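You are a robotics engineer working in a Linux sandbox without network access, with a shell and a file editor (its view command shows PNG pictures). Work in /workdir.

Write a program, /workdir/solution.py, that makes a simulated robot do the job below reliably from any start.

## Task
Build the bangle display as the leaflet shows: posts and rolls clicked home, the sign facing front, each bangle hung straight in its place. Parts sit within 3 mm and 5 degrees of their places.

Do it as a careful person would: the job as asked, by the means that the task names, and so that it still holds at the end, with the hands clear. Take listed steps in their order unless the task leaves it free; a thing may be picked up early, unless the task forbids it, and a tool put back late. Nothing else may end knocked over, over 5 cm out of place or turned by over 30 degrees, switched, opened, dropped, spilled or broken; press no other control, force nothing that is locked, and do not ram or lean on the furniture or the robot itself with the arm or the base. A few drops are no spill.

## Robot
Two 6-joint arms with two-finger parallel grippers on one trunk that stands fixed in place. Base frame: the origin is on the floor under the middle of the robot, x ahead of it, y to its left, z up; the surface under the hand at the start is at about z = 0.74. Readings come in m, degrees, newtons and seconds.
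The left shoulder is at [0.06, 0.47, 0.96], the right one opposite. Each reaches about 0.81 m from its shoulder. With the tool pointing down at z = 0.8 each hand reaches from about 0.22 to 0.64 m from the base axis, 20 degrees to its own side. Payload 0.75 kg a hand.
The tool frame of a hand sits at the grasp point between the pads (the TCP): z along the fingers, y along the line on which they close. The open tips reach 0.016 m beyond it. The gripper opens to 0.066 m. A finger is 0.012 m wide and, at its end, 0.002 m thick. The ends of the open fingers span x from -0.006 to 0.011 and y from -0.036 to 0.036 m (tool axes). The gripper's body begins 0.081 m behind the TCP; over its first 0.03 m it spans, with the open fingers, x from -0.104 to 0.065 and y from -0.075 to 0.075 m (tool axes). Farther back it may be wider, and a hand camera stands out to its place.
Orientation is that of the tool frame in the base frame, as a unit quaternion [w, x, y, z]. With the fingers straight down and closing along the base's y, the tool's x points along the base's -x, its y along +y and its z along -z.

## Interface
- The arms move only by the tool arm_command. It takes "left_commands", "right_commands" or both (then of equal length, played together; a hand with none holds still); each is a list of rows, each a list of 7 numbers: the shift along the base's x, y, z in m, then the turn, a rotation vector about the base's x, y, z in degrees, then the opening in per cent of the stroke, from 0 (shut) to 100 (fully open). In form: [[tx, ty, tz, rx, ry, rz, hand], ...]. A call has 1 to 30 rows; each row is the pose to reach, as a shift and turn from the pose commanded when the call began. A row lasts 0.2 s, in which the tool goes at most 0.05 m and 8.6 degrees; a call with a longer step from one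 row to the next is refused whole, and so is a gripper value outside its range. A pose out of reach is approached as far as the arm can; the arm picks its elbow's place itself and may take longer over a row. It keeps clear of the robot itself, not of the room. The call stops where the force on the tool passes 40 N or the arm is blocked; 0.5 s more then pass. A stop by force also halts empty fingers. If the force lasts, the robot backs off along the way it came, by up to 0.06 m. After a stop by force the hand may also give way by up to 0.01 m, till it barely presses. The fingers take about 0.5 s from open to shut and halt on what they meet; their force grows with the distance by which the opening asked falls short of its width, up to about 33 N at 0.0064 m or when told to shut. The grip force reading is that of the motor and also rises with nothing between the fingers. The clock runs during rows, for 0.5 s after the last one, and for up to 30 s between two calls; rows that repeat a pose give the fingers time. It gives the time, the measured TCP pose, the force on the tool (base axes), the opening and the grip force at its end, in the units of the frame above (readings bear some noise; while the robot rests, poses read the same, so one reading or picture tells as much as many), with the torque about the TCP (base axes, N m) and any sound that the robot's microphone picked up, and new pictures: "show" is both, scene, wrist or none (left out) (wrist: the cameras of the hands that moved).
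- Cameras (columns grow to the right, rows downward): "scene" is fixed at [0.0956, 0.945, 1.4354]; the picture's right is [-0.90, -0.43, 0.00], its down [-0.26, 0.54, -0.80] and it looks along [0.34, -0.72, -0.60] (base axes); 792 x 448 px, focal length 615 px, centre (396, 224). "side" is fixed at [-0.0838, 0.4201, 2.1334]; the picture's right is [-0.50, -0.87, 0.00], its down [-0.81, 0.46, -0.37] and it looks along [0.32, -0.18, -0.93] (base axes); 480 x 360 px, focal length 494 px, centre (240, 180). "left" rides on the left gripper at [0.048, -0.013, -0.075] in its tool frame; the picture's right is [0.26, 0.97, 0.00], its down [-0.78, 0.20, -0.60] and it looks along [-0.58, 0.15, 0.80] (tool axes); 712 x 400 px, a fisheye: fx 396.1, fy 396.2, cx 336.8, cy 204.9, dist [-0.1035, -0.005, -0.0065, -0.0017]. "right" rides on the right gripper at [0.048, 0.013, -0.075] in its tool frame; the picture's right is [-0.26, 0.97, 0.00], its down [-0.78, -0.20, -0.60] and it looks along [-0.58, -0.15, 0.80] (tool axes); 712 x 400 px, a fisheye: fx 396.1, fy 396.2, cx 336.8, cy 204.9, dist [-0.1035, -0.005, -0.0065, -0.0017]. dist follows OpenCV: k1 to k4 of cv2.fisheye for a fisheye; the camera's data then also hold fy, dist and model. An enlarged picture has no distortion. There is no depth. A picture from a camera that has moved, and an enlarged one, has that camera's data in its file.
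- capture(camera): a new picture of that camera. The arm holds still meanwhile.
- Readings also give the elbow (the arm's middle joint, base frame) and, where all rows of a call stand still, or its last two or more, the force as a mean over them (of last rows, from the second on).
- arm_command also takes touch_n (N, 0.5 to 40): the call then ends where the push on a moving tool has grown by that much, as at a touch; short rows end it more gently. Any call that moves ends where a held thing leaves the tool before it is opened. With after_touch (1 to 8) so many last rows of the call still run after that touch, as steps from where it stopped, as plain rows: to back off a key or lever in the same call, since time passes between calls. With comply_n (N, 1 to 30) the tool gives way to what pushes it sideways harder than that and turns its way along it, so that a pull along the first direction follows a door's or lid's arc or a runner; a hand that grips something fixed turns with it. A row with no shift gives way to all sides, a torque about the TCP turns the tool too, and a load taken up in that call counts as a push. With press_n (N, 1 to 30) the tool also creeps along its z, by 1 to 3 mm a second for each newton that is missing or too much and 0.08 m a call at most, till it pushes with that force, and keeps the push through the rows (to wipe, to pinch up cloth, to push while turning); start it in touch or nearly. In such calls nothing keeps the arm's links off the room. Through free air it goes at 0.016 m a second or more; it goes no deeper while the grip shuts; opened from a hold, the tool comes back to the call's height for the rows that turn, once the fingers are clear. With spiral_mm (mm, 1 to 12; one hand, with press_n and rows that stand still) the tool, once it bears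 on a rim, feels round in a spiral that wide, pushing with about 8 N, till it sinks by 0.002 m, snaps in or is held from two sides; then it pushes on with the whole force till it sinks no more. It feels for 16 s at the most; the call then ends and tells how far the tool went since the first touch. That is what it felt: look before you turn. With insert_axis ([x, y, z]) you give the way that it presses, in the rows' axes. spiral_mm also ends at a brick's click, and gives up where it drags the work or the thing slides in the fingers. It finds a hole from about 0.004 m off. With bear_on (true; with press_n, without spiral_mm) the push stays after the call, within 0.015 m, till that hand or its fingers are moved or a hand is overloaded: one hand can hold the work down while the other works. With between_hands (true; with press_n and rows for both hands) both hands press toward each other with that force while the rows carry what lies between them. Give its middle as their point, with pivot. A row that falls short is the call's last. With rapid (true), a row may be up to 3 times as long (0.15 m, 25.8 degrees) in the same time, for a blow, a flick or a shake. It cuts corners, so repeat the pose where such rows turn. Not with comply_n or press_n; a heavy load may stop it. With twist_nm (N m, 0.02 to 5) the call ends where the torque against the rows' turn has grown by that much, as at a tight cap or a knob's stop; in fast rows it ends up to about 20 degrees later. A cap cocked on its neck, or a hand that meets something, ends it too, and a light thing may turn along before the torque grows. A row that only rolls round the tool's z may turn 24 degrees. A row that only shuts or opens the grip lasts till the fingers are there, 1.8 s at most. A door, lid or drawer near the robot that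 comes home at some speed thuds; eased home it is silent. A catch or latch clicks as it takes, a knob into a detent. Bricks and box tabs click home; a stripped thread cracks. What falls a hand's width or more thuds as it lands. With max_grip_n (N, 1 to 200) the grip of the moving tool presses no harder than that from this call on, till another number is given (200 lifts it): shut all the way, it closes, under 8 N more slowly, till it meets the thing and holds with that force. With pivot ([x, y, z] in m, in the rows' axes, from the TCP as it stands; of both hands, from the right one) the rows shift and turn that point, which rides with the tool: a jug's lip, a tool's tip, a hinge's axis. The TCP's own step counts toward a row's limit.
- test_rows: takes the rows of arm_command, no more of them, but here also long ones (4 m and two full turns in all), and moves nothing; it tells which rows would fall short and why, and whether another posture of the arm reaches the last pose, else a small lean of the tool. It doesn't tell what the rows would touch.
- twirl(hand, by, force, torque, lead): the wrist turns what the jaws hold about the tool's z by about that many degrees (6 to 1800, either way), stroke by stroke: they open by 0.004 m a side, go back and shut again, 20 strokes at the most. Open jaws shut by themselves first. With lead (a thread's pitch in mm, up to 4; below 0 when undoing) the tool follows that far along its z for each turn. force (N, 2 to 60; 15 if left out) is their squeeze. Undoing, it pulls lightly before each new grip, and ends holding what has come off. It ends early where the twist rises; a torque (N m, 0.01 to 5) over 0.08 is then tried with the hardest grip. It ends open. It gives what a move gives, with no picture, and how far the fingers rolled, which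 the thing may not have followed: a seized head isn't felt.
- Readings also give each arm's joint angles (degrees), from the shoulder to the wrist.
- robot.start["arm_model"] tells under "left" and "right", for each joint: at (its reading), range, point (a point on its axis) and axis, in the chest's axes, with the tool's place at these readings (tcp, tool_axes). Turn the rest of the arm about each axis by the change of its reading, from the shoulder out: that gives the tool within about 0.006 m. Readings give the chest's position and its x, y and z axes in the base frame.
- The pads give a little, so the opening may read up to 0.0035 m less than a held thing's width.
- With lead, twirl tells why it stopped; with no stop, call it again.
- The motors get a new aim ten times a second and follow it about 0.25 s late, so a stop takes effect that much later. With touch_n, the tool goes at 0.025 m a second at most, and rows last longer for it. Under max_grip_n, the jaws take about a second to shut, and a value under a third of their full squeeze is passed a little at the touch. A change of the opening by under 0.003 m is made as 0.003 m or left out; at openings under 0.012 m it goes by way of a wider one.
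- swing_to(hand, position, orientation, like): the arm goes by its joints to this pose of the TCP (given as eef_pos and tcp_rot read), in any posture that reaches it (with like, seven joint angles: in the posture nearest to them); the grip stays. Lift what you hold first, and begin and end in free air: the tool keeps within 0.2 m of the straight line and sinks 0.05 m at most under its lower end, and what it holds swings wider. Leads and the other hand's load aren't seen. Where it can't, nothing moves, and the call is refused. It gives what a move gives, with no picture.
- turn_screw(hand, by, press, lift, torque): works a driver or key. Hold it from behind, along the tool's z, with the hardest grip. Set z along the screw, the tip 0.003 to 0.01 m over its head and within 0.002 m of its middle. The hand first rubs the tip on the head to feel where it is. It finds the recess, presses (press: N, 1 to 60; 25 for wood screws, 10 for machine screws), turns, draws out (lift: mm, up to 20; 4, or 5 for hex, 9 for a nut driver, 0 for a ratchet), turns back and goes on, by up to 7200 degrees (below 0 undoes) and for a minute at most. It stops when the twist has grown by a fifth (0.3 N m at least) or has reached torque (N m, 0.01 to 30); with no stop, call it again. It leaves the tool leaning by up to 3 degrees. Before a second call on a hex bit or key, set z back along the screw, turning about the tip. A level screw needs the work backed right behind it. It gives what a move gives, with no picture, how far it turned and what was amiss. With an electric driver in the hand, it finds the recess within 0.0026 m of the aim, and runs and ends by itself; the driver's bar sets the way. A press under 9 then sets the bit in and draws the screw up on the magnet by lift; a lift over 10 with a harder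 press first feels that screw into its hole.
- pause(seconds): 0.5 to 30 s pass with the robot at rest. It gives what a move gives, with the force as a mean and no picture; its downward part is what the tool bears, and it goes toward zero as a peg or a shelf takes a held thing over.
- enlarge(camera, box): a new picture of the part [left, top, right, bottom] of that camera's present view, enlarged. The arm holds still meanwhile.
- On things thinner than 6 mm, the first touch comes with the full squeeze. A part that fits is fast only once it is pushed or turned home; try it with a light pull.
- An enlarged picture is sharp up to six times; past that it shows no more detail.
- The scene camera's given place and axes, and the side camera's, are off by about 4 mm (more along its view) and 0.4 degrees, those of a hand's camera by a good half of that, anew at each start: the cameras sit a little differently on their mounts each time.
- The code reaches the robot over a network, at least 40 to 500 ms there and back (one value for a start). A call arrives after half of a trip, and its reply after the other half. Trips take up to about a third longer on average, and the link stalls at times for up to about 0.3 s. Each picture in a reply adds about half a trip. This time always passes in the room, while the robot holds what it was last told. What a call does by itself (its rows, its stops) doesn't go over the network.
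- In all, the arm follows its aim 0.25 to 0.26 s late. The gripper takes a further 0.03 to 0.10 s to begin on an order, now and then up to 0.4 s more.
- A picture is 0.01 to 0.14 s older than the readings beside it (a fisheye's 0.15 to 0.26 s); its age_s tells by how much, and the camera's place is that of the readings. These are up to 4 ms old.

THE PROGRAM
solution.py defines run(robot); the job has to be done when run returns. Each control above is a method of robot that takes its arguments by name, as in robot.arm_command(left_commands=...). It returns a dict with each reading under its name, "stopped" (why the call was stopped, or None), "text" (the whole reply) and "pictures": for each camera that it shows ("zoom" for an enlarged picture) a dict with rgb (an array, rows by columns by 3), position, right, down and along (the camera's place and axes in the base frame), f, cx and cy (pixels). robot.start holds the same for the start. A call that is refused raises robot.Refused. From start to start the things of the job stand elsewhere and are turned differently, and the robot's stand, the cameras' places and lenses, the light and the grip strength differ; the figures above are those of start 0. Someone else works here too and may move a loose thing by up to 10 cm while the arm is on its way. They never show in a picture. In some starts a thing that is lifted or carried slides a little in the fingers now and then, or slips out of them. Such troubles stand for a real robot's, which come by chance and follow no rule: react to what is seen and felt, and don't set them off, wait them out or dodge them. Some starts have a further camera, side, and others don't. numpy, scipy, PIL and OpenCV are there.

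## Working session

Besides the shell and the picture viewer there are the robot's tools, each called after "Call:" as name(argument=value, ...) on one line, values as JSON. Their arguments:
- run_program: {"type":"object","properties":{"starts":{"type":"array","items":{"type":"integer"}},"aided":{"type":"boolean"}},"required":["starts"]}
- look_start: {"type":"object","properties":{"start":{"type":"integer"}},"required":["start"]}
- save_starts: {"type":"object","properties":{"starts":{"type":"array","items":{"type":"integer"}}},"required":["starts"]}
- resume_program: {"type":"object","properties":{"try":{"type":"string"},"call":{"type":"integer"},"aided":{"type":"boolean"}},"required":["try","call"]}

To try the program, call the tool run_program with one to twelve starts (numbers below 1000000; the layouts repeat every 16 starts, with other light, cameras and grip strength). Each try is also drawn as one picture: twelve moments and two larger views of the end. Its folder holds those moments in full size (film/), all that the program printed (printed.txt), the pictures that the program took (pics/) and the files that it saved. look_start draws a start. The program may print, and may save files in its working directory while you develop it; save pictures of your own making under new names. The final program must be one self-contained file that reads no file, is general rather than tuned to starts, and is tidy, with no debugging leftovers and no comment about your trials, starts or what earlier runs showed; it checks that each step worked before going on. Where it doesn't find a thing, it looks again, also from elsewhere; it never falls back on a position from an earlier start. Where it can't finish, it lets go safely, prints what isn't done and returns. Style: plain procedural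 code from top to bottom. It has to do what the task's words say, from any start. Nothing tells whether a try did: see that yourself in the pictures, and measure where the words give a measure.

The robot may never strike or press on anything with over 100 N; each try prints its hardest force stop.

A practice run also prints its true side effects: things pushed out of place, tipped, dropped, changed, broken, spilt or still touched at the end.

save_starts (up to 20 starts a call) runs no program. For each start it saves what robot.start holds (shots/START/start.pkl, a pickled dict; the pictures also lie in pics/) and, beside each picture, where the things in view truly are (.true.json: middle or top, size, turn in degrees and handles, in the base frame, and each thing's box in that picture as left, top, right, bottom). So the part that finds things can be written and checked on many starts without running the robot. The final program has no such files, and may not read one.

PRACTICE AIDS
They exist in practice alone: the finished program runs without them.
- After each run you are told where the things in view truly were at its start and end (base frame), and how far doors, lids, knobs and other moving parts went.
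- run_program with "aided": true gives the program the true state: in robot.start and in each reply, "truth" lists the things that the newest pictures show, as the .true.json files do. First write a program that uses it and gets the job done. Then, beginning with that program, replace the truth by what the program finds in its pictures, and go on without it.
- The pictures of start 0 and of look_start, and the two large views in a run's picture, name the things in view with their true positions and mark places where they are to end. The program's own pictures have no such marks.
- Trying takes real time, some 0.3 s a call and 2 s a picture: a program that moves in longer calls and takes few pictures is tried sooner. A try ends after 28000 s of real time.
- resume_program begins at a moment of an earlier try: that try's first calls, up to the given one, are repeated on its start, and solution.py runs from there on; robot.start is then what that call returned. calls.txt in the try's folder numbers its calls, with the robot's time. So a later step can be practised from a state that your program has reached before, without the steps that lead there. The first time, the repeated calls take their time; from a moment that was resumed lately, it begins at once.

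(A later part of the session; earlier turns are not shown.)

```bash
cd /workdir && ls && wc -l src/*.py && cat src/g_job.py
```

```text
dev
pics
runs
shots
solution.py
src
start0
  104 src/a_head.py
  147 src/b_shapes.py
  221 src/c_arm.py
  259 src/d_vision.py
  429 src/e_plan.py
  541 src/f_find.py
  368 src/g_job.py
 2069 total
# ---------------------------------------------------------------- taking and passing parts

def close_on(robot, hand, name, grasp, width, doubt):
    """From the standoff: makes sure where the part is, goes in and grips it."""
    arm, other = ARM[hand], ARM[OTHER[hand]]
    share, T = refine_widely(name, [look(robot, hand)], PLACES[name], doubt)
    if share < np.interp(np.linalg.norm((T - PLACES[name])[:3] @ [*middle_of(name), 1]), (0, 0.025), (0.45, 0.8)):
        raise Setback(f"the {name} is not where it was")
    target = T @ grasp
    if other["held"]:
        seen = inverse(T) @ tool(OTHER[hand])
        if clearance(*hand_beads(grasp[None], width + 0.022), hand_things(seen, other["width"]))[0] < -0.002:
            other["grasp"] = seen
            raise Setback(f"the {name} has shifted in the fingers")
    glide(robot, hand, backed(target, 0.025), opening=width + 0.022)
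    ease(robot, hand, target, target[:3, 2], 0.0014, 0.007)
    grip(robot, hand, 0)
    if not width - 0.0037 < arm["width"] < width + 0.0025:
        raise Setback(f"the grip missed the {name}")
    arm.update(held=name, grasp=grasp)
    other["held"] = None


def let_go(robot, hand):
    """Opens the fingers a little and draws them back."""
    arm = ARM[hand]
    arm["held"] = None
    grip(robot, hand, arm["width"] + 0.016)
    glide(robot, hand, backed(tool(hand), STANDOFF), 0.005)


def take_out(robot, hand, offsets):
    start = tool(hand)
    for offset in offsets:
        glide(robot, hand, moved(start, offset))


def touch(robot, name, choice):
    """Sets the shut fingertips just over a spot on a part; returns hand, grasp, posture and the stroke's ends."""
    if not np.isfinite(choice[0]):
        raise Setback(f"no hand reaches the {name}")
    _, hand, start, end, grasp, q = choice
    park(robot, OTHER[hand])
    go(robot, hand, q, OPEN)
    share, T = refine_widely(name, [look(robot, hand)], PLACES[name], spread(0.002, DEG))
    if share < 0.55:
        raise Setback(f"the {name} is not where it was")
    start, end = T @ inverse(PLACES[name]) @ [start, end]
    grip(robot, hand, 0)
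    return hand, grasp, ease(robot, hand, moved(start, 0.004 * Z), -Z, 0.0012, grasp=grasp), start, end


def drag(robot, name):
    """Slides a part that no grasp reaches over the table, bearing on it with the shut fingertips."""
    hand, grasp, q, start, end = touch(robot, name, choose_drag(name))
    poses = [moved(between(start, end, share), -0.001 * Z) for share in np.r_[0, 0, np.linspace(0, 1, 16)]]
    bear(robot, hand, q, poses, 2.5, grasp)
    take_out(robot, hand, [0.035 * Z])
    PLACES[name] = moved(PLACES[name], 0.6 * (end - start)[:3, 3])
    park(robot, hand)


def pick(robot, name):
    for _ in range(3):
        choice = choose_pick(name)
        if choice or height_of(name, PLACES[name]) > 0.002:
            break
        drag(robot, name)
        locate(robot, name)
    if not choice:
        raise Setback(f"no grasp reaches the {name}")
    hand, grasp, width, q = choice
    STATE.setdefault((hand, name), []).append(q)
    offsets = way_out(name)
    park(robot, OTHER[hand])
    go(robot, hand, q, OPEN)
    close_on(robot, hand, name, grasp, width, flat(0.003, 2 * DEG))
    take_out(robot, hand, offsets)


def pass_on(robot, name, grasp, width, ours, theirs):
    giver = holder_of(name)
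    taker = OTHER[giver]
    park(robot, taker)
    go(robot, giver, ours)
    go(robot, taker, posture(taker, backed(PLACES[name] @ grasp, STANDOFF), theirs), OPEN)
    close_on(robot, taker, name, grasp, width, spread(0.003, 3 * DEG))
    let_go(robot, giver)
    park(robot, giver)


def set_down(robot, name):
    hand = holder_of(name)
    park(robot, OTHER[hand])
    T, q = choose_rest(name, hand)
    go(robot, hand, q)
    try:
        hover(robot, hand, T, 0.002, 0.008)
    finally:
        let_go(robot, hand)


# ---------------------------------------------------------------- putting parts in their places

def hover(robot, hand, T, within, short=0.0):
    """Brings the held part to a pose from above."""
    return ease(robot, hand, T, -Z, within, short, ARM[hand]["grasp"])


def bear(robot, hand, q, poses, forces, grasp):
    """Takes the part in that grasp along the poses, pressing it down with the forces."""
    path = [q]
    for T in poses:
        path.append(posture(hand, T @ grasp, path[-1]))
    forces = np.broadcast_to(forces, len(poses))
    pushes = [pressing(hand, p, T[:3, 3], -force * Z) for p, T, force in zip(path[1:], poses, forces)]
    play(robot, hand, [aim + push for aim, push in zip(led(hand, path)[1:], pushes + pushes[-1:])])
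    return path[-1]


def press(robot, hand, q, T, grasp, most, snaps):
    """Presses down at a pose, harder and harder, until there are more snaps or the fingers slide; then eases off."""
    for force in np.arange(4, most + 1, 2):
        if STATE["snaps"] > snaps or (tool(hand) @ inverse(grasp))[2, 3] < T[2, 3] - 0.005:
            break
        bear(robot, hand, q, [T] * 2, [force - 1, force], grasp)
    bear(robot, hand, q, [T] * 3, [force / 2, force / 4, 0], grasp)


def height_over_seat(name):
    return PLACES[name][2, 3] - seat(name)[2, 3]


def sight_in(robot, hand, name, T):
    """Holds the part at a pose against its seat, by what the other hand's camera sees."""
    for _ in range(4):
        hover(robot, hand, seat(name) @ T, 0.002)
        observe(robot, name, [OTHER[hand]], spread(0.003, 2.5 * DEG))
        miss = twist_between(PLACES[name], seat(name) @ T)
        metres, radians = np.linalg.norm(miss[:3] * [1, 1, 0.4]), np.linalg.norm(miss[3:])
        if radians > 20 * DEG:
            raise Setback(f"the {name} sits askew in the fingers")
        if metres < 0.005 and radians < 3 * DEG:
            return


def slot_sign(robot, hand):
    """Leads the sign in by one corner: against the slot's back, then against its end, then upright and down."""
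    side = 1 if (tool(hand)[:3, 2] @ seat("sign")[:3, 1]) < 0 else -1
    sight_in(robot, hand, "sign", leaning(side, -2.5, -4, 28, 6, 7))
    stages = [(-2.5, -4, 17, 6, 7), (-2.5, -4, 12, 6, 7), (1.5, -4, 11, 6, 7), (1.2, -4, 9, 0, 7), (0, 1.5, 8, 0, 6),
              (0, 0.5, 5, 0, 0), (0, 0, 0, 0, 0)]
    q, grasp = hover(robot, hand, seat("sign") @ leaning(side, *stages[0]), 0.0009), ARM[hand]["grasp"]
    poses = [seat("sign") @ leaning(side, *stage)
             for a, b in zip(stages, stages[1:]) for stage in np.linspace(a, b, 8)[1:]]
    q = bear(robot, hand, q, poses, 2, grasp)
    if height_over_seat("sign") > 0.0036:
        raise Setback("the sign does not go in")
    bear(robot, hand, q, [seat("sign")] * 5, [4, 6, 6, 3, 0], grasp)


def push_on(robot, hand, name):
    """Sets a post in its socket or a roll on its post, sighting anew where it meets the rim, and presses it home."""
    depth, snaps = 0.014 if kind_of(name) == "post" else 0.010, STATE["snaps"]
    sight_in(robot, hand, name, lead_in(name)[0])
    for count in range(5):
        sight_in(robot, hand, name, shift(0, 0, depth + 0.012))
        aim = seat(name) @ pose(p=about(2, RANDOM.uniform(0, 2 * np.pi)) @ X * 0.0012 * (count > 1))
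        q, grasp = hover(robot, hand, moved(aim, (depth + 0.005) * Z), 0.0008), ARM[hand]["grasp"]
        q = bear(robot, hand, q, [moved(aim, z * Z) for z in np.linspace(0.004, -0.007, 8) + depth], 1, grasp)
        if height_over_seat(name) < 0.74 * depth:
            q = bear(robot, hand, q, [moved(aim, z * Z) for z in np.linspace(depth - 0.008, 0, 5)], 2, grasp)
            if height_over_seat(name) < 0.0065:
                return press(robot, hand, q, aim, grasp, 20, snaps)
        take_out(robot, hand, [0.012 * Z])
    raise Setback(f"the {name} does not go in")


def press_home(robot, name):
    """Presses a part that stands in its place home, with the shut fingertips on its top."""
    top, snaps = carry(PLACES[name], corners_of(name)[:, 2].max() * Z), STATE["snaps"]
    hand, grasp, q, T, _ = touch(robot, name, choose_touch(name, top[None], np.zeros(1), np.zeros(3)))
    q = bear(robot, hand, q, [moved(T, z * Z) for z in np.linspace(0.003, -0.002, 4)], 1, grasp)
    press(robot, hand, q, moved(T, -0.002 * Z), grasp, 26, snaps)
    take_out(robot, hand, [0.035 * Z])
    park(robot, hand)


def hang(robot, hand, name):
    """Threads a bangle on its roll and lowers it till it all but rests there."""
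    way = lead_in(name)
    sight_in(robot, hand, name, way[0])
    glide(robot, hand, seat(name) @ way[0] @ ARM[hand]["grasp"], 0.006)
    glide(robot, hand, seat(name) @ way[2] @ ARM[hand]["grasp"], 0.006)
    sight_in(robot, hand, name, shift(0, 0, 0.006))
    aim = seat(name)
    for _ in range(3):
        hover(robot, hand, aim, 0.0008, 0.003)
        miss = (seat(name) - PLACES[name])[1, 3]
        if abs(miss) < 0.0008:
            break
        aim = moved(aim, 0.7 * miss * Y)


def put(robot, name):
    """Takes the held part to its place and lets go; an unfit grasp is changed, hand to hand or on the table."""
    for changes in range(4):
        hand = holder_of(name)
        arm = ARM[hand]
        cost, turns, q = rate(hand, name, seat(name), arm["grasp"][None], np.array([arm["width"]]), True)
        if cost[0] < PASSING + 4 * changes + 2:
            break
        passing = choose_pass(name, hand)
        if passing:
            pass_on(robot, name, *passing)
        else:
            set_down(robot, name)
            locate(robot, name)
            pick(robot, name)
    else:
        raise Setback(f"the {name} cannot be brought to its place")
    arm["grasp"], STATE["lane"] = turns[0] @ arm["grasp"], q[0]
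    park(robot, OTHER[hand])
    go(robot, hand, q[0, 0])
    if name == "sign":
        slot_sign(robot, hand)
    elif kind_of(name) == "bangle":
        hang(robot, hand, name)
    else:
        push_on(robot, hand, name)
    let_go(robot, hand)
    park(robot, hand)
    PLACES[name] = seat(name)


# ---------------------------------------------------------------- the job

def sits(name, metres, degrees):
    """Whether a part is that close to its seat."""
    T, S = PLACES[name], seat(name)
    if kind_of(name) == "bangle":
        gap = np.linalg.norm((T - S)[:3, 3] * [1, 1, 0.6]), np.arccos(min(abs(T[:3, 1] @ S[:3, 1]), 1))
    else:
        gap = min((apart(T @ each, S) for each in likenesses(name)), key=lambda gap: gap[1])
    return gap[0] < metres and gap[1] < degrees * DEG


def is_home(name):
    """Whether as many fits have snapped as there are up to this part."""
    return name in FITS and STATE["snaps"] > FITS.index(name)


def press_all_home(robot, last):
    """Presses on the tops of the posts and rolls up to that one, as long as a snap is missing."""
    fits = FITS[:FITS.index(last) + 1]
    for name in fits[::-1]:
        if not is_home(last) and name not in [STEPS[each][0] for each in fits]:
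            press_home(robot, name)
    if not is_home(last):
        raise Setback("a fit has not snapped home")


def build_in(robot, name):
    """Does whatever is left to do for a part, and checks how it sits."""
    limits = np.array((0.006, 8) if name in FITS else (0.0022, 3.5))
    if not holder_of(name) and not is_home(name):
        locate(robot, name)
        if not sits(name, *0.7 * limits):
            pick(robot, name)
    if holder_of(name):
        put(robot, name)
    if is_home(name):
        PLACES[name] = seat(name)
    observe(robot, name, SIDE, spread(0.002, 2 * DEG))
    if not sits(name, *limits):
        raise Setback(f"the {name} sits badly")
    if name in FITS and not is_home(name):
        press_all_home(robot, name)
        PLACES[name] = seat(name)
        observe(robot, name, SIDE, spread(0.002, 2 * DEG))
    if name in FITS:    # a fit that is home has play only about its upright
        x, y, _ = PLACES[name][:3, 0] @ seat(name)[:3, :3]
        PLACES[name] = seat(name) @ pose(about(2, np.arctan(y / x)))
    BUILT.append(name)


def check_all(robot):
    """Looks once more at the parts that only rest in their places, and takes one that is off from those built."""
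    press_all_home(robot, FITS[-1])
    for name in [name for name in STEPS if name not in FITS and name != BUILT[-1]]:
        BUILT.remove(name)
        STATE["part"] = name
        observe(robot, name, SIDE, spread(0.002, 2 * DEG))
        if not sits(name, 0.0026, 4.2):
            raise Setback(f"the {name} has shifted")
        BUILT.append(name)


def free_hands(robot, keep):
    """Takes both hands out into free air and parks the empty ones; a part is laid down unless it is to be kept."""
    for hand in sorted(SIDE, key=lambda hand: ARM[hand]["held"] is not None):
        arm = ARM[hand]
        name = arm["held"]
        things = room(name) + arm_things(OTHER[hand])
        cramped = min(arm_clearance(hand, arm["q"][None], arm["width"], things, name and (name, arm["grasp"]))) < 0.012
        try:
            if name and not is_home(name):
                take_out(robot, hand, way_out(name) if cramped else [])
            elif cramped or name:
                let_go(robot, hand)
        except Setback as setback:
            print(f"Setback: {setback}.")
        if arm["held"] and not keep:
            set_down(robot, name)
        if not arm["held"]:
            park(robot, hand)


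def begin(robot):
    for store in (ARM, PLACES, STATE):
        store.clear()
    BUILT[:] = ["plinth"]
    STATE.update(part=None, misses=0, snaps=0, corners=WORKSPACE)
    for hand in SIDE:
        mount = inverse(read_tool(robot.start, hand)) @ camera_pose(robot.start["pictures"][hand])
        ARM[hand] = dict(offsets=np.zeros(6), base=pose(), mount=mount, trim=np.zeros(6), way=np.zeros(6),
                         opening=OPEN, held=None, grasp=None, adrift=True)
    note(robot.start)
    doubts = []
    for hand, arm in ARM.items():
        arm["aim"] = arm["q"] - sag(hand, arm["q"])
        doubts += [DEG, 3 * DEG, 0.008, 0.4 * DEG, fit_mount(hand, robot.start["pictures"][hand]), 0.3 * DEG]
        dress(robot.start["pictures"][hand], hand)
    STATE["doubt"] = np.diag(np.repeat(doubts + [0], 3) ** 2)


def build(robot, troubled):
    """Goes through the steps in their order; after a setback it frees the hands, looks round and tries again."""
    for _ in range(25):
        try:
            if troubled:
                free_hands(robot, STATE["misses"] % 2 == 1)
                if not any(arm["held"] for arm in ARM.values()):
                    survey(robot)
            for name in STEPS:
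                if name not in BUILT:
                    STATE.update(part=name, misses=STATE["misses"] * (STATE["part"] == name))
                    build_in(robot, name)
            check_all(robot)
            return
        except Setback as setback:
            print(f"Setback: {setback}.")
            STATE["misses"], troubled = STATE["misses"] + 1, True
            if STATE["misses"] > 9:
                return


def run(robot):
    begin(robot)
    build(robot, True)
    for _ in range(3):
        try:
            free_hands(robot, False)
            break
        except Setback as setback:
            print(f"Setback: {setback}.")
    undone = [name for name in STEPS if name not in BUILT]
    print("Not done: " + ", ".join(undone) + "." if undone else "The display is built.")
```

```bash
cd /workdir && cat src/f_find.py
```

```text
# ---------------------------------------------------------------- looking

def camera(hand, q=None):
    return tool(hand, q) @ ARM[hand]["mount"]


def camera_pose(picture):
    R = np.column_stack([picture["right"], picture["down"], picture["along"]])
    return pose(Rotation.from_matrix(R).as_matrix(), picture["position"])


def dress(picture, hand):
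    """Adds to a hand camera's picture its pose, its colour layers and what hides the room in it."""
    picture = dict(picture, hand=hand, q=ARM[hand]["q"], T=camera(hand), screens=arm_things(OTHER[hand]))
    STATE[hand, "table"] = prepare(picture, STATE.get((hand, "table")))
    picture["free"] = unhidden(picture, hand_things(tool(hand), ARM[hand]["width"])[1:], 0.02)
    if "dist" in picture:
        rows, columns = np.indices(picture["free"].shape)
        picture["free"][np.hypot(columns - picture["cx"], rows - picture["cy"]) > 0.9 * picture["f"]] = 0
        if ARM[hand]["width"] > OPEN - 0.003:
            STATE[hand, "lens"] = dict(picture, T=pose())
    return picture


def look(robot, hand, points=None):
    """A picture from the hand's camera: whole, or enlarged round the points."""
    if points is None:
        return dress(robot.capture(camera=hand)["pictures"][hand], hand)
    lens = STATE[hand, "lens"]
    pixels, size = project(lens, carry(inverse(camera(hand)), points)), np.array(lens["free"].shape[::-1])
    half = np.clip(np.ptp(pixels, axis=0).max() / 2 + 35, 90, size[1] / 2)
    middle = np.clip((pixels.min(0) + pixels.max(0)) / 2, half, size - half)
    reply = robot.enlarge(camera=hand, box=[int(v) for v in (*(middle - half), *(middle + half))])
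    return dress(reply["pictures"]["zoom"], hand)


def fit_mount(hand, picture):
    """Corrects the camera's place on the hand by the fingertips in its picture; returns the doubt that is left."""
    arm = ARM[hand]
    picture = dict(dress(picture, hand), T=arm["mount"], screens=[], free=np.ones(picture["rgb"].shape[:2], np.float32))
    tips = [(FINGERS[side][:1], shift(0, side * arm["width"] / 2, 0)) for side in (-1, 1)]
    motion, share, _ = fit([picture], tips, [], spread(0.003, 0.2 * DEG), arm["mount"][:3, 3])
    if share < 0.4:
        return 0.003
    arm["mount"] = inverse(motion) @ arm["mount"]
    return 0.0008


def loose():
    return [placed(name) for name in PLACES if name not in BUILT]


def error_levers(hand, q):
    """How the camera's pose against the plinth follows from the errors of both arms and of the plinth's pose."""
    T = camera(hand, q)
    eye, H, k = T[:3, 3], np.zeros((6, 39)), 18 * (hand == "right")
    H[:, k:k + 6] = levers(hand, q, eye)
    H[:, k + 6:k + 12] = np.eye(6)
    H[:3, k + 9:k + 12] = np.cross(np.eye(3), eye - SHOULDER[hand]).T
    H[:3, k + 12:k + 15] = H[3:, k + 15:k + 18] = T[:3, :3]
    H[:, 36:] = -np.eye(6)[:, [0, 1, 5]]
    H[:3, 38] = -np.cross(Z, eye - PLACES["plinth"][:3, 3])
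    return H, H[:, k:k + 6] @ np.diag(PLAY ** 2) @ H[:, k:k + 6].T + spread(0.0006, 0.1 * DEG)


def sighting(picture, group, slack):
    """Fits the group to a picture whose pose is as unsure as the calibration and that slack make it."""
    H, noise = error_levers(picture["hand"], picture["q"])
    return fit([picture], group, loose(), H @ STATE["doubt"] @ H.T + noise + slack, picture["T"][:3, 3])


def anchor(picture):
    """Takes the picture's true pose from the display that it shows, and improves the calibration by it."""
    hand, group = picture["hand"], [placed(name) for name in BUILT]
    picture["T"] = camera(hand, picture["q"])
    marks = np.concatenate([carry(PLACES[name], marks_of(name)) for name in BUILT])
    if sample(picture["free"], project(picture, marks)).sum() < 3.5:
        return False
    for slack in (spread(0.001, 0.2 * DEG), spread(0.006, 1.2 * DEG)):
        motion, share, left = sighting(picture, group, slack)
        if share > 0.55:
            break
    else:
        return False
    H, noise = error_levers(hand, picture["q"])
    noise = noise + 3 * left
    miss = twist_between(picture["T"], inverse(motion) @ picture["T"])
    if miss @ np.linalg.solve(H @ STATE["doubt"] @ H.T + noise, miss) > 40:
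        STATE["doubt"][36:, 36:] += np.diag([0.005, 0.005, 2 * DEG]) ** 2
    gain = STATE["doubt"] @ H.T @ np.linalg.inv(H @ STATE["doubt"] @ H.T + noise)
    STATE["doubt"] = STATE["doubt"] - gain @ H @ STATE["doubt"]
    errors = gain @ miss
    for (each, arm), error in zip(ARM.items(), errors[:36].reshape(2, 18)):
        arm["offsets"] = arm["offsets"] + error[:6]
        arm["base"] = twisted(arm["base"], error[6:12], SHOULDER[each])
        arm["mount"] = arm["mount"] @ pose(turn(error[15:]), error[12:15])
        if arm["held"]:
            PLACES[arm["held"]] = tool(each) @ inverse(arm["grasp"])
    nudge = twisted(pose(), np.r_[errors[36:38], 0, 0, 0, errors[38]], PLACES["plinth"][:3, 3])
    for name in BUILT:
        PLACES[name] = nudge @ PLACES[name]
    picture["T"] = nudge @ inverse(motion) @ picture["T"]
    return True


def marks_of(name):
    """Some points spread over a thing, in its own frame."""
    beads = BEADS[name][:, :3]
    if name == "plinth":
        return np.array([(x, y, 25) for x in (-68, -20, 45, 68) for y in (-83, 0, 83)]) * MM
    if name == "sign":
        return np.array([(x, y, z) for x in (-7, 0) for y in (-38, -13, 13, 38) for z in (2, 20, 38)]) * MM
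    return beads[np.linspace(0, len(beads) - 1, min(len(beads), 16)).astype(int)]


def view_point(hand, names, before):
    """Cost and posture from which the hand's camera sees the things best, from another side than before."""
    marks = [carry(PLACES[name], marks_of(name)) for name in names]
    middle = 0.65 * marks[0].mean(0) + 0.35 * marks[-1].mean(0)
    count, lens = 5000, STATE[hand, "lens"]
    ways = about(2, RANDOM.uniform(0, 2 * np.pi, count)) @ about(1, RANDOM.uniform(12, 72, count) * DEG) @ Z
    spots = RANDOM.uniform((-0.15, -0.22, 1), (0.15, 0.05, 1), (count, 3)) + 0.03 * SIDE[hand] * X
    R = axes(RANDOM.normal(size=(count, 3)), -ways) @ np.swapaxes(axes(Y, spots), 1, 2)
    eyes = pose(R, middle + ways * RANDOM.uniform(0.19, 0.33, (count, 1)))
    q = np.r_[postures(hand, eyes @ inverse(ARM[hand]["mount"])).reshape(-1, 6), ARM[hand]["q"][None]]
    eyes = np.r_[np.repeat(eyes, 2, 0), camera(hand)[None]]
    ways, far = unit(eyes[:, :3, 3] - middle), np.linalg.norm(eyes[:, :3, 3] - middle, axis=1)
    trips = np.nan_to_num(travel(q, ARM[hand]["q"]))
    cost = 0.4 * strain(q) + 1.2 * trips + 0.3 * (trips > 0) + 7 * far + 9 * (far > 0.36)
    cost += 1.5 * ramp(ways[:, 2], 0.8, 1) + 1.5 * ramp(-ways[:, 2], -0.5, -0.3)
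    for picture in before:
        cost += np.interp(abs(ways @ unit(picture["T"][:3, 3] - middle)), (0.3, 0.85, 0.98), (0, 4.2, 9))
    live = np.argsort(cost)[:np.isfinite(cost).sum()]
    things = room() + arm_things(OTHER[hand])
    for ahead in STATE["lane"] if ARM[OTHER[hand]]["held"] else []:
        things += arm_things(OTHER[hand], ahead)
    live = live[np.minimum(*arm_clearance(hand, q[live], OPEN, things)) > 0.026][:400]
    if not len(live):
        return np.inf, None
    for name, points, weight in zip(names, marks, (9, 4)):
        inside = sample(lens["free"], project(lens, carry(inverse(eyes[live]), points))) > 0.5
        hiding = room(name) + arm_things(OTHER[hand]) + ([placed(name)] if name == "sign" else [])
        seen = in_sight(np.repeat(eyes[live, :3, 3], len(points), 0), np.tile(points, (len(live), 1)), hiding,
                        -0.0062 if name == "sign" else 0.0).reshape(inside.shape)
        cost[live] += weight * (1 - (seen & inside).mean(1))
        if name == "sign":
            cost[live] += 3 * ramp(-abs(ways[live] @ PLACES[name][:3, 0]), -0.5, -0.2)
    best = live[cost[live].argmin()]
    return cost[best], q[best]


def close_look(robot, hands, names, before):
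    """Brings the best placed of the hands to a good view of the things and takes an enlarged picture."""
    _, q, hand = min((view_point(hand, names, before) + (hand,) for hand in hands), key=score)
    if q is None:
        raise Setback(f"no view of the {names[0]}")
    if abs(q - ARM[hand]["q"]).max() > 0 or ARM[hand]["opening"] < OPEN:
        go(robot, hand, q, OPEN)
    return look(robot, hand, np.concatenate([carry(PLACES[name], marks_of(name)) for name in names]))


# ---------------------------------------------------------------- finding things

AKIN = [{"cream", "marble"}, {"cream", "black"}, {"wood", "orange"}, {"purple", "pink"}]    # colours easily mixed up


def corners_of(name):
    signs = [(i, j, k) for i in (-1, 1) for j in (-1, 1) for k in (-1, 1)]
    solids = [shape for shape in SHAPES[name] if shape["kind"] != "hole"]
    return np.concatenate([shape["centre"] + shape["half"] * signs for shape in solids])


def middle_of(name):
    return (corners_of(name).min(0) + corners_of(name).max(0)) / 2


def rests(name):
    """The ways in which a thing can rest on a flat top, centred over the origin."""
    side, edge = about(1, 90 * DEG), about(0, 90 * DEG)
    turns = {"bangle": [edge], "post": [side, edge], "roll": [np.eye(3), side], "sign": [np.eye(3), side]}
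    for R in turns.get(kind_of(name), [np.eye(3)]):
        corners = corners_of(name) @ R.T
        low, high = corners.min(0), corners.max(0)
        yield pose(R, -np.r_[(low + high)[:2] / 2, low[2]]), high - low


def probes(name, rest):
    """Points within a thing, and which of them lie in its main shape."""
    if name == "leaflet":
        points = [(-0.096 + 0.5 * z, y, z) for y in np.linspace(-0.2, 0.2, 7) for z in (0.008, 0.05, 0.12, 0.2)]
        return np.array(points), np.ones(len(points), bool)
    sets = []
    for shape in SHAPES[name]:
        if shape["kind"] != "hole":
            points = beads_in([shape])[:, :3]
            sets.append(points[::len(points) // 20 + 1])
        if shape["kind"] == "solid":
            rim = np.unique(np.r_[shape["a"], shape["b"]], axis=0)
            rim = rim[::len(rim) // 12 + 1]
            sets[-1] = np.r_[sets[-1], rim - (rim - shape["centre"]) / shape["half"] * 0.002]
    points = np.concatenate(sets)
    return carry(rest, points), np.arange(len(points)) < len(sets[0])


def surround(name, size):
    """Pairs of points (low, high) just beside a thing that rests on the table."""
    if name == "leaflet":
        beside = [(-0.11, y, 0) for y in np.linspace(-0.2, 0.2, 8)]
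        return np.array([beside + [(x, y, 0) for x in (-0.1, -0.08, -0.06) for y in (-0.225, 0.225)]] * 2)
    if kind_of(name) == "bangle":
        beside = np.concatenate([about(2, np.arange(n) * 2 * np.pi / n) @ X * r for r, n in ((0.02, 6), (0.047, 14))])
    else:
        (a, b), along = size[:2] / 2 + 0.006, np.linspace(-0.7, 0.7, 5)
        beside = np.array([p for s in (-1, 1) for t in along for p in ((s * a, t * b, 0), (t * a, s * b, 0))])
    return np.array([beside, beside + size[2] * Z])


def likeness(name, views, within, beside, T):
    """How well the thing's colours, and the table beside it, fit at each pose in the views (picture, free pixels)."""
    own, (points, main) = SHAPES[name][0]["colour"], within
    sums = np.zeros((4, len(T)))
    for picture, free in views:
        pixels = project(picture, carry(T, points))
        seen, like = sample(free, pixels), sample(layer(picture, own), pixels)
        like[:, ~main] = np.maximum(0.6 * like, sample(layer(picture, "wood"), pixels))[:, ~main]
        sums[:2] += [(seen * like).mean(1), seen.mean(1)]
        if len(beside):
            low, high = (project(picture, carry(T, level)) for level in beside)
            seen = np.minimum(sample(free, low), sample(free, high))
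            table = layer(picture, "table")
            odd = np.minimum(*(np.maximum(sample(layer(picture, own), p), 0.5 - 0.5 * sample(table, p))
                               for p in (low, high)))
            sums[2:] += [(seen * odd).mean(1), seen.mean(1)]
    shown = sums[0] * ramp(inland(T[:, :3, 3]), 0, 0.015)
    if name == "leaflet":    # it faces the robot
        shown *= ramp(T[:, 0, 0], 0.5, 0.8)
    if name in STEPS:        # parts are laid out round the plinth
        shown *= 1 - 0.4 * ramp(np.linalg.norm(T[:, :3, 3] - PLACES["plinth"][:3, 3], axis=1), 0.33, 0.55)
    if not len(beside):
        return shown / (sums[1] + 0.5) - ramp(-carry(T, points)[..., 2].min(1), 0.002 - TABLE, 0.02 - TABLE)
    if name in STEPS:
        shown *= ramp(clearance(carry(T, points), np.zeros(len(points)), [placed("plinth")]), -0.007, -0.002)
    return shown / (sums[1] + 0.15) - (sums[2] + 0.04) / (sums[3] + 0.15)


def views_for(name, pictures):
    """Each picture with the pixels that tell about the thing: no other thing covers them, or none of its colour."""
    own = SHAPES[name][0]["colour"]
    others = [placed(other) for other in PLACES if other not in (name, "leaflet")]
    alike = [([each for each in shapes if {own, each.get("colour")} in [{own}, *AKIN]], T) for shapes, T in others]
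    alike += [(STAND, pose())] + [placed(other) for other in {"leaflet"} & set(PLACES) - {name}]
    return [(picture, picture["free"] * unhidden(picture, alike + picture["screens"], 0.006)
             * np.maximum(unhidden(picture, others, 0.006), layer(picture, own))) for picture in pictures]


def evolve(merit_of, T, step, rounds):
    """The best merit and pose that a random search finds from these poses on, following up several places."""
    for shrink in np.geomspace(1, 0.08, rounds):
        merit = merit_of(T)
        best = np.argsort(-merit)[:400]
        crowding = np.tril(np.linalg.norm(T[best, None, :3, 3] - T[best, :3, 3], axis=2) < 0.07).sum(1)
        best = T[best[np.argsort(0.03 * crowding - merit[best])[:30]]]
        many, twists = np.repeat(best, 16, 0), RANDOM.normal(size=(480, 6)) * step * shrink
        T = np.r_[best, pose(turn(twists[:, 3:]) @ many[:, :3, :3], many[:, :3, 3] + twists[:, :3])]
    merit = merit_of(T)
    return merit.max(), T[merit.argmax()]


def colour_votes(colour, views, spots):
    """For each spot, in how many of the views it shows that colour, and in how many it shows at all."""
    votes = np.zeros((2, len(spots)))
    for picture, free in views:
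        pixels = project(picture, spots.reshape(-1, 300, 3))
        seen = sample(free, pixels).ravel() > 0.5
        votes += [seen & (sample(layer(picture, colour), pixels).ravel() > 0.5), seen]
    return votes


def tries_at(seeds, points, R):
    """Poses with these turns that lay one of the points on one of the seeds."""
    inner = points[RANDOM.integers(len(points), size=len(R))]
    return pose(R, seeds[RANDOM.integers(len(seeds), size=len(R))] - (R @ inner[..., None])[..., 0])


def search(name, pictures):
    """For each way of resting on the table, the likeness and pose of the thing in the pictures; the best first."""
    views, found = views_for(name, pictures), []
    spots = spots_on_table(90000, 0.008, 0.008)
    seeds = spots[colour_votes(SHAPES[name][0]["colour"], views, spots)[0] > 0]
    for rest, size in rests(name) if len(seeds) > 2 else []:
        within, beside = probes(name, rest), surround(name, size)
        T = tries_at(seeds, within[0], about(2, RANDOM.uniform(0, 2 * np.pi, 2500)))
        T[:, 2, 3] = TABLE
        step = np.array([size[:2].max() / 12, size[:2].max() / 12, 0, 0, 0, 0.15])
        merit, T = evolve(lambda T: likeness(name, views, within, beside, T), T, step, 6)
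        if merit > 0.3:
            found.append((merit, T @ rest))
    return sorted(found, key=score, reverse=True)


def search_freely(name, pictures):
    """The same for a thing that may lie, lean or hang in any way; this takes views from two sides."""
    views, rest = views_for(name, pictures), shift(*-middle_of(name))
    spots = np.r_[spots_on_table(150000, 0, 0.04),
                  RANDOM.uniform((-0.14, -0.16, 0), (0.14, 0.16, 0.24), (150000, 3)) + PLACES["plinth"][:3, 3]]
    shown, seen = colour_votes(SHAPES[name][0]["colour"], views, spots)
    seeds, within = spots[(shown > 1) & (shown > 0.6 * seen)], probes(name, rest)
    if len(seeds) < 3:
        return []
    tries = [tries_at(seeds, within[0], random_turns(3000)) for _ in range(3)]
    found = [evolve(lambda T: likeness(name, views, within, [], T), T, np.repeat([0.006, 0.2], 3), 14) for T in tries]
    return sorted(((merit, T @ rest) for merit, T in found if merit > 0.35), key=score, reverse=True)


def reversals(name, T):
    """The poses with nearly the same outline as this one."""
    halves = {"plinth": [Z], "post": [X, Z / 2, unit(X + Y)], "sign": [X, Y, Z]}.get(kind_of(name), [])
    return [T] + [T @ twisted(pose(), np.r_[0, 0, 0, half * np.pi], middle_of(name)) for half in halves]


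def lettering(picture, T):
    """How well the sign's face toward the camera agrees with this pose: letters high on its front, a blank back."""
    facing = -unit(picture["T"][:3, 3] - carry(T, 0.02 * Z)) @ T[:3, 0]
    bands = []
    for heights in (range(23, 33), range(7, 17)):
        points = carry(T, np.array([(-6.1 * np.sign(facing), y, z) for y in range(-32, 33) for z in heights]) * MM)
        pixels = project(picture, points)
        seen = in_sight(picture["T"][:3, 3], points, room("sign") + picture["screens"], 0.002)
        seen &= sample(picture["free"], pixels).ravel() > 0.5
        light = sample(picture["lab"], pixels)[..., 0].reshape(65, 10)
        strokes = cv2.morphologyEx(light, cv2.MORPH_TOPHAT, np.ones((11, 1))).ravel() > 10
        bands.append(strokes[seen].mean() if seen.sum() > 100 else 0)
    if abs(facing) < 0.15:
        return 0.0
    return bands[0] - bands[1] if facing > 0 else 0.1 - max(bands)


def agreement(name, pictures, T):
    """The share of the thing's points in sight that show its colour."""
    shape = SHAPES[name][0]
    points, votes = carry(T, beads_in([shape])[:, :3]), []
    for picture in pictures:
        pixels = project(picture, points)
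        seen = in_sight(picture["T"][:3, 3], points, room(name) + picture["screens"], 0.001)
        seen &= sample(picture["free"], pixels).ravel() > 0.5
        like = cv2.dilate(layer(picture, AT_EDGES.get(shape["colour"], shape["colour"]), 0.2), np.ones((5, 5)))
        votes += list(sample(like, pixels).ravel()[seen])
    return np.mean(votes) if len(votes) > 2 else 0.0


def refine(name, pictures, T, doubt):
    """The share of the thing's outline that the pictures show near this pose, and its pose there."""
    middle = carry(T, BEADS[name][:, :3].mean(0))
    motion, share, _ = fit(pictures, [(SHAPES[name], T)], room(name), doubt, middle)
    return share * ramp(agreement(name, pictures, motion @ T), 0.3, 0.7), motion @ T


def refine_widely(name, pictures, T, doubt):
    """The same, with a wider search where the first one shows little."""
    found = [refine(name, pictures, T, doubt)]
    for wider in (4, 12):
        if max(found, key=score)[0] < 0.75:
            found.append(refine(name, pictures, refine(name, pictures, T, doubt * wider)[1], doubt))
    return max(found, key=score)


def right_way(name, pictures, T):
    """Of the poses with this outline, the one that the pictures bear out, and whether they leave no doubt."""
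    poses, votes, doubt = reversals(name, T), [], spread(0.002, DEG)
    if len(poses) == 1:
        return T, True
    if kind_of(name) == "post":
        doubt[:3, :3] += np.outer(T[:3, 2], T[:3, 2]) * 0.007 ** 2
    for U in poses:
        fits = [(picture, *refine(name, [picture], U, doubt)) for picture in pictures]
        votes.append(sum(lettering(picture, V) + 0.03 * V[2, 2] if name == "sign" else share
                         for picture, share, V in fits))
    best = np.argmax(votes)
    return refine(name, pictures, poses[best], doubt)[1] if best else T, np.diff(np.sort(votes))[-1] > 0.045


def flat(metres, radians):
    """The doubt in the pose of a thing that rests on a flat top."""
    return np.diag([metres, metres, 0.002, DEG, DEG, radians]) ** 2


def look_round(robot):
    """Pictures from high over the table, each aimed at what has been seen least."""
    pictures = []
    for hand, side in SIDE.items():
        park(robot, OTHER[hand])
        spots = np.array([(x, side * y, TABLE)
                          for x in np.linspace(0.21, 0.8, 12) for y in np.linspace(-0.16, 0.52, 12)])
        wanted = 1.3 - ramp(spots[:, 0], 0.5, 0.8)
        for _ in range(4):
            places = RANDOM.uniform((0.24, 0, 1.07), (0.52, 0.45, 1.07), (500, 3)) * (1, side, 1)
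            heading, lean = RANDOM.uniform((-120, -35), (120, 20), (500, 2)).T * DEG
            q = postures(hand, pose(about(2, heading) @ about(1, np.pi - lean), places))
            q = q[strain(q) < 1.2]
            gap, height = arm_clearance(hand, q, OPEN, room() + arm_things(OTHER[hand]))
            q, lens = q[(gap > 0.028) & (height > 0.29)], STATE[hand, "lens"]
            local = carry(inverse(camera(hand, q)), spots)
            sees = sample(lens["free"], project(lens, local)) * ramp(-np.linalg.norm(local, axis=2), -0.8, -0.5)
            best = np.argmax(sees @ wanted / wanted.sum() - 0.12 * travel(q, ARM[hand]["q"]))
            go(robot, hand, q[best], OPEN)
            pictures.append(look(robot, hand))
            wanted *= 1 - 0.75 * sees[best]
    return pictures


def find_table(pictures):
    """Finds the near right and the far left corner of the table's top."""
    xs, ys = np.linspace(0.1, 1.3, 150), np.linspace(-1.2, 1.2, 300)
    spots = np.array([(x, y, TABLE) for x in xs for y in ys])
    shown, seen = colour_votes("table", [(picture, picture["free"]) for picture in pictures], spots)
    shown = (shown > 0.4 * seen).reshape(150, 300)
    broad, xs, ys = xs[shown.sum(1) > 90], xs[shown.sum(1) > 25], ys[shown.sum(0) > 20]
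    if len(broad) > 10:
        STATE["corners"] = np.array([(broad[0], ys[0]), (xs[-1], ys[-1])])


def find_plinth(pictures):
    """Finds the plinth by its outline and sockets, and moves all that is built on it along."""
    before = {name: PLACES.pop(name) for name in BUILT if name in PLACES}
    choices = []
    for picture in pictures:
        for _, T in search("plinth", [picture]):
            for PLACES["plinth"] in reversals("plinth", T):
                _, share, _ = sighting(picture, [placed("plinth")], spread(0.004, DEG))
                choices.append((share, PLACES.pop("plinth"), picture))
    PLACES.update(before)
    share, T, picture = max(choices, key=score, default=(0, None, None))
    if share < (0.5 if before else 0.7):
        return False
    if before:
        T = min(reversals("plinth", T), key=lambda U: apart(U, before["plinth"])[1])
    PLACES.update({name: T @ inverse(before["plinth"]) @ place for name, place in before.items()}, plinth=T)
    STATE["doubt"][36:, 36:] += np.diag([0.02, 0.02, 5 * DEG]) ** 2
    return anchor(picture)


def place_pictures(pictures):
    """Calibrates on the pictures that show the display, and tells whether some do."""
    anchored = sum(anchor(picture) for picture in pictures) if "plinth" in PLACES else 0
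    for picture in pictures:
        picture["T"] = camera(picture["hand"], picture["q"])
    return anchored > 1


def find_missing(pictures, freely):
    for name in SHAPES:
        if name not in PLACES:
            found = search(name, pictures)
            if freely and name in STEPS and max(found, key=score, default=[0])[0] < 0.5:
                found = search_freely(name, pictures) + found
            for _, T in found[:1]:
                PLACES[name] = T


def survey(robot):
    """Finds the plinth, calibrates both arms on it, and finds all else that is not where it was."""
    for _ in range(3):
        pictures = look_round(robot)
        if place_pictures(pictures) or find_plinth(pictures) and place_pictures(pictures):
            find_table(pictures)
            for name in [name for name in STEPS if name in PLACES and name not in BUILT]:
                if agreement(name, pictures, PLACES[name]) < 0.4:
                    del PLACES[name]
            find_missing(pictures, STATE["part"] is not None)
            if len(PLACES) == len(SHAPES):
                return
    if "plinth" not in PLACES:
        raise Setback("the plinth is not to be found")


def height_of(name, T):
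    """How far a part's lowest point is over the table."""
    return (carry(T, BEADS[name][:, :3])[:, 2] - BEADS[name][:, 3]).min() - TABLE


def locate(robot, name):
    """Finds out exactly how a loose part lies, looking again from elsewhere until that is beyond doubt."""
    pictures = []
    for _ in range(5):
        if name not in PLACES:
            break
        picture = close_look(robot, SIDE, [name], pictures[-2:])
        pictures.append(picture)
        anchor(picture)
        fits = [refine(name, [picture], T, flat(0.004, 3 * DEG)) for _, T in search(name, [picture])]
        if len(pictures) > 1 and max(fits, key=score, default=[0])[0] < 0.8:
            fits = [(0.9 * share, T) for share, T in fits]
            fits += [refine_widely(name, pictures[-3:], T, spread(0.003, 4 * DEG))
                     for _, T in search_freely(name, pictures[-3:]) + [(0, PLACES[name])]]
        share, T = max(fits, key=score, default=(0, None))
        if share > 0.8 - 0.07 * len(pictures):
            T, sure = right_way(name, pictures[-3:], T)
            PLACES[name] = moved(T, -height_of(name, T) * Z) if height_of(name, T) < 0.007 else T
            whole = sample(picture["free"], project(picture, carry(T, marks_of(name)))).mean() > 0.7
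            if sure and whole or len(pictures) > 2:
                return
        elif agreement(name, [picture], PLACES[name]) < 0.3:
            wider = search(name, [look(robot, picture["hand"])])
            if wider and wider[0][0] > 0.45:
                PLACES[name], pictures = wider[0][1], []
    PLACES.pop(name, None)
    raise Setback(f"the {name} is not to be found")


def swivelled(name, pictures):
    """The pose that the pictures bear out best if a held part has swivelled between the pads."""
    T = tool(holder_of(name))
    poses = [twisted(PLACES[name], np.r_[0, 0, 0, angle * DEG * T[:3, 1]], carry(T, (0.004, 0, 0.008)))
             for angle in range(-104, 105, 8)]
    return max(poses, key=lambda U: agreement(name, pictures, U))


def observe(robot, name, hands, doubt):
    """Measures a part's pose against the display from two sides."""
    holder, pictures, anchored = holder_of(name), [], []
    for _ in range(5):
        picture = close_look(robot, hands, [name, STEPS[name][0]], pictures[-1:] if len(anchored) > 1 else pictures)
        pictures.append(picture)
        if anchor(picture):
            anchored.append((picture, inverse(PLACES["plinth"]) @ picture["T"], ARM[holder or "left"]["q"]))
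        if len(anchored) < 2:
            continue
        steady = [dict(each, T=(tool(holder) @ inverse(tool(holder, q)) if holder else pose()) @ PLACES["plinth"] @ T)
                  for each, T, q in anchored[-2:]]
        share, T = refine_widely(name, steady, PLACES[name], doubt)
        if holder and share < 0.6:
            share, T = refine_widely(name, steady, swivelled(name, steady), doubt)
        if share > 0.6:
            turned, sure = right_way(name, steady, T)
            PLACES[name] = turned if sure else T
            if holder:
                ARM[holder]["grasp"] = inverse(PLACES[name]) @ tool(holder)
            return
    raise Setback(f"the {name} is not seen where it should be")
```

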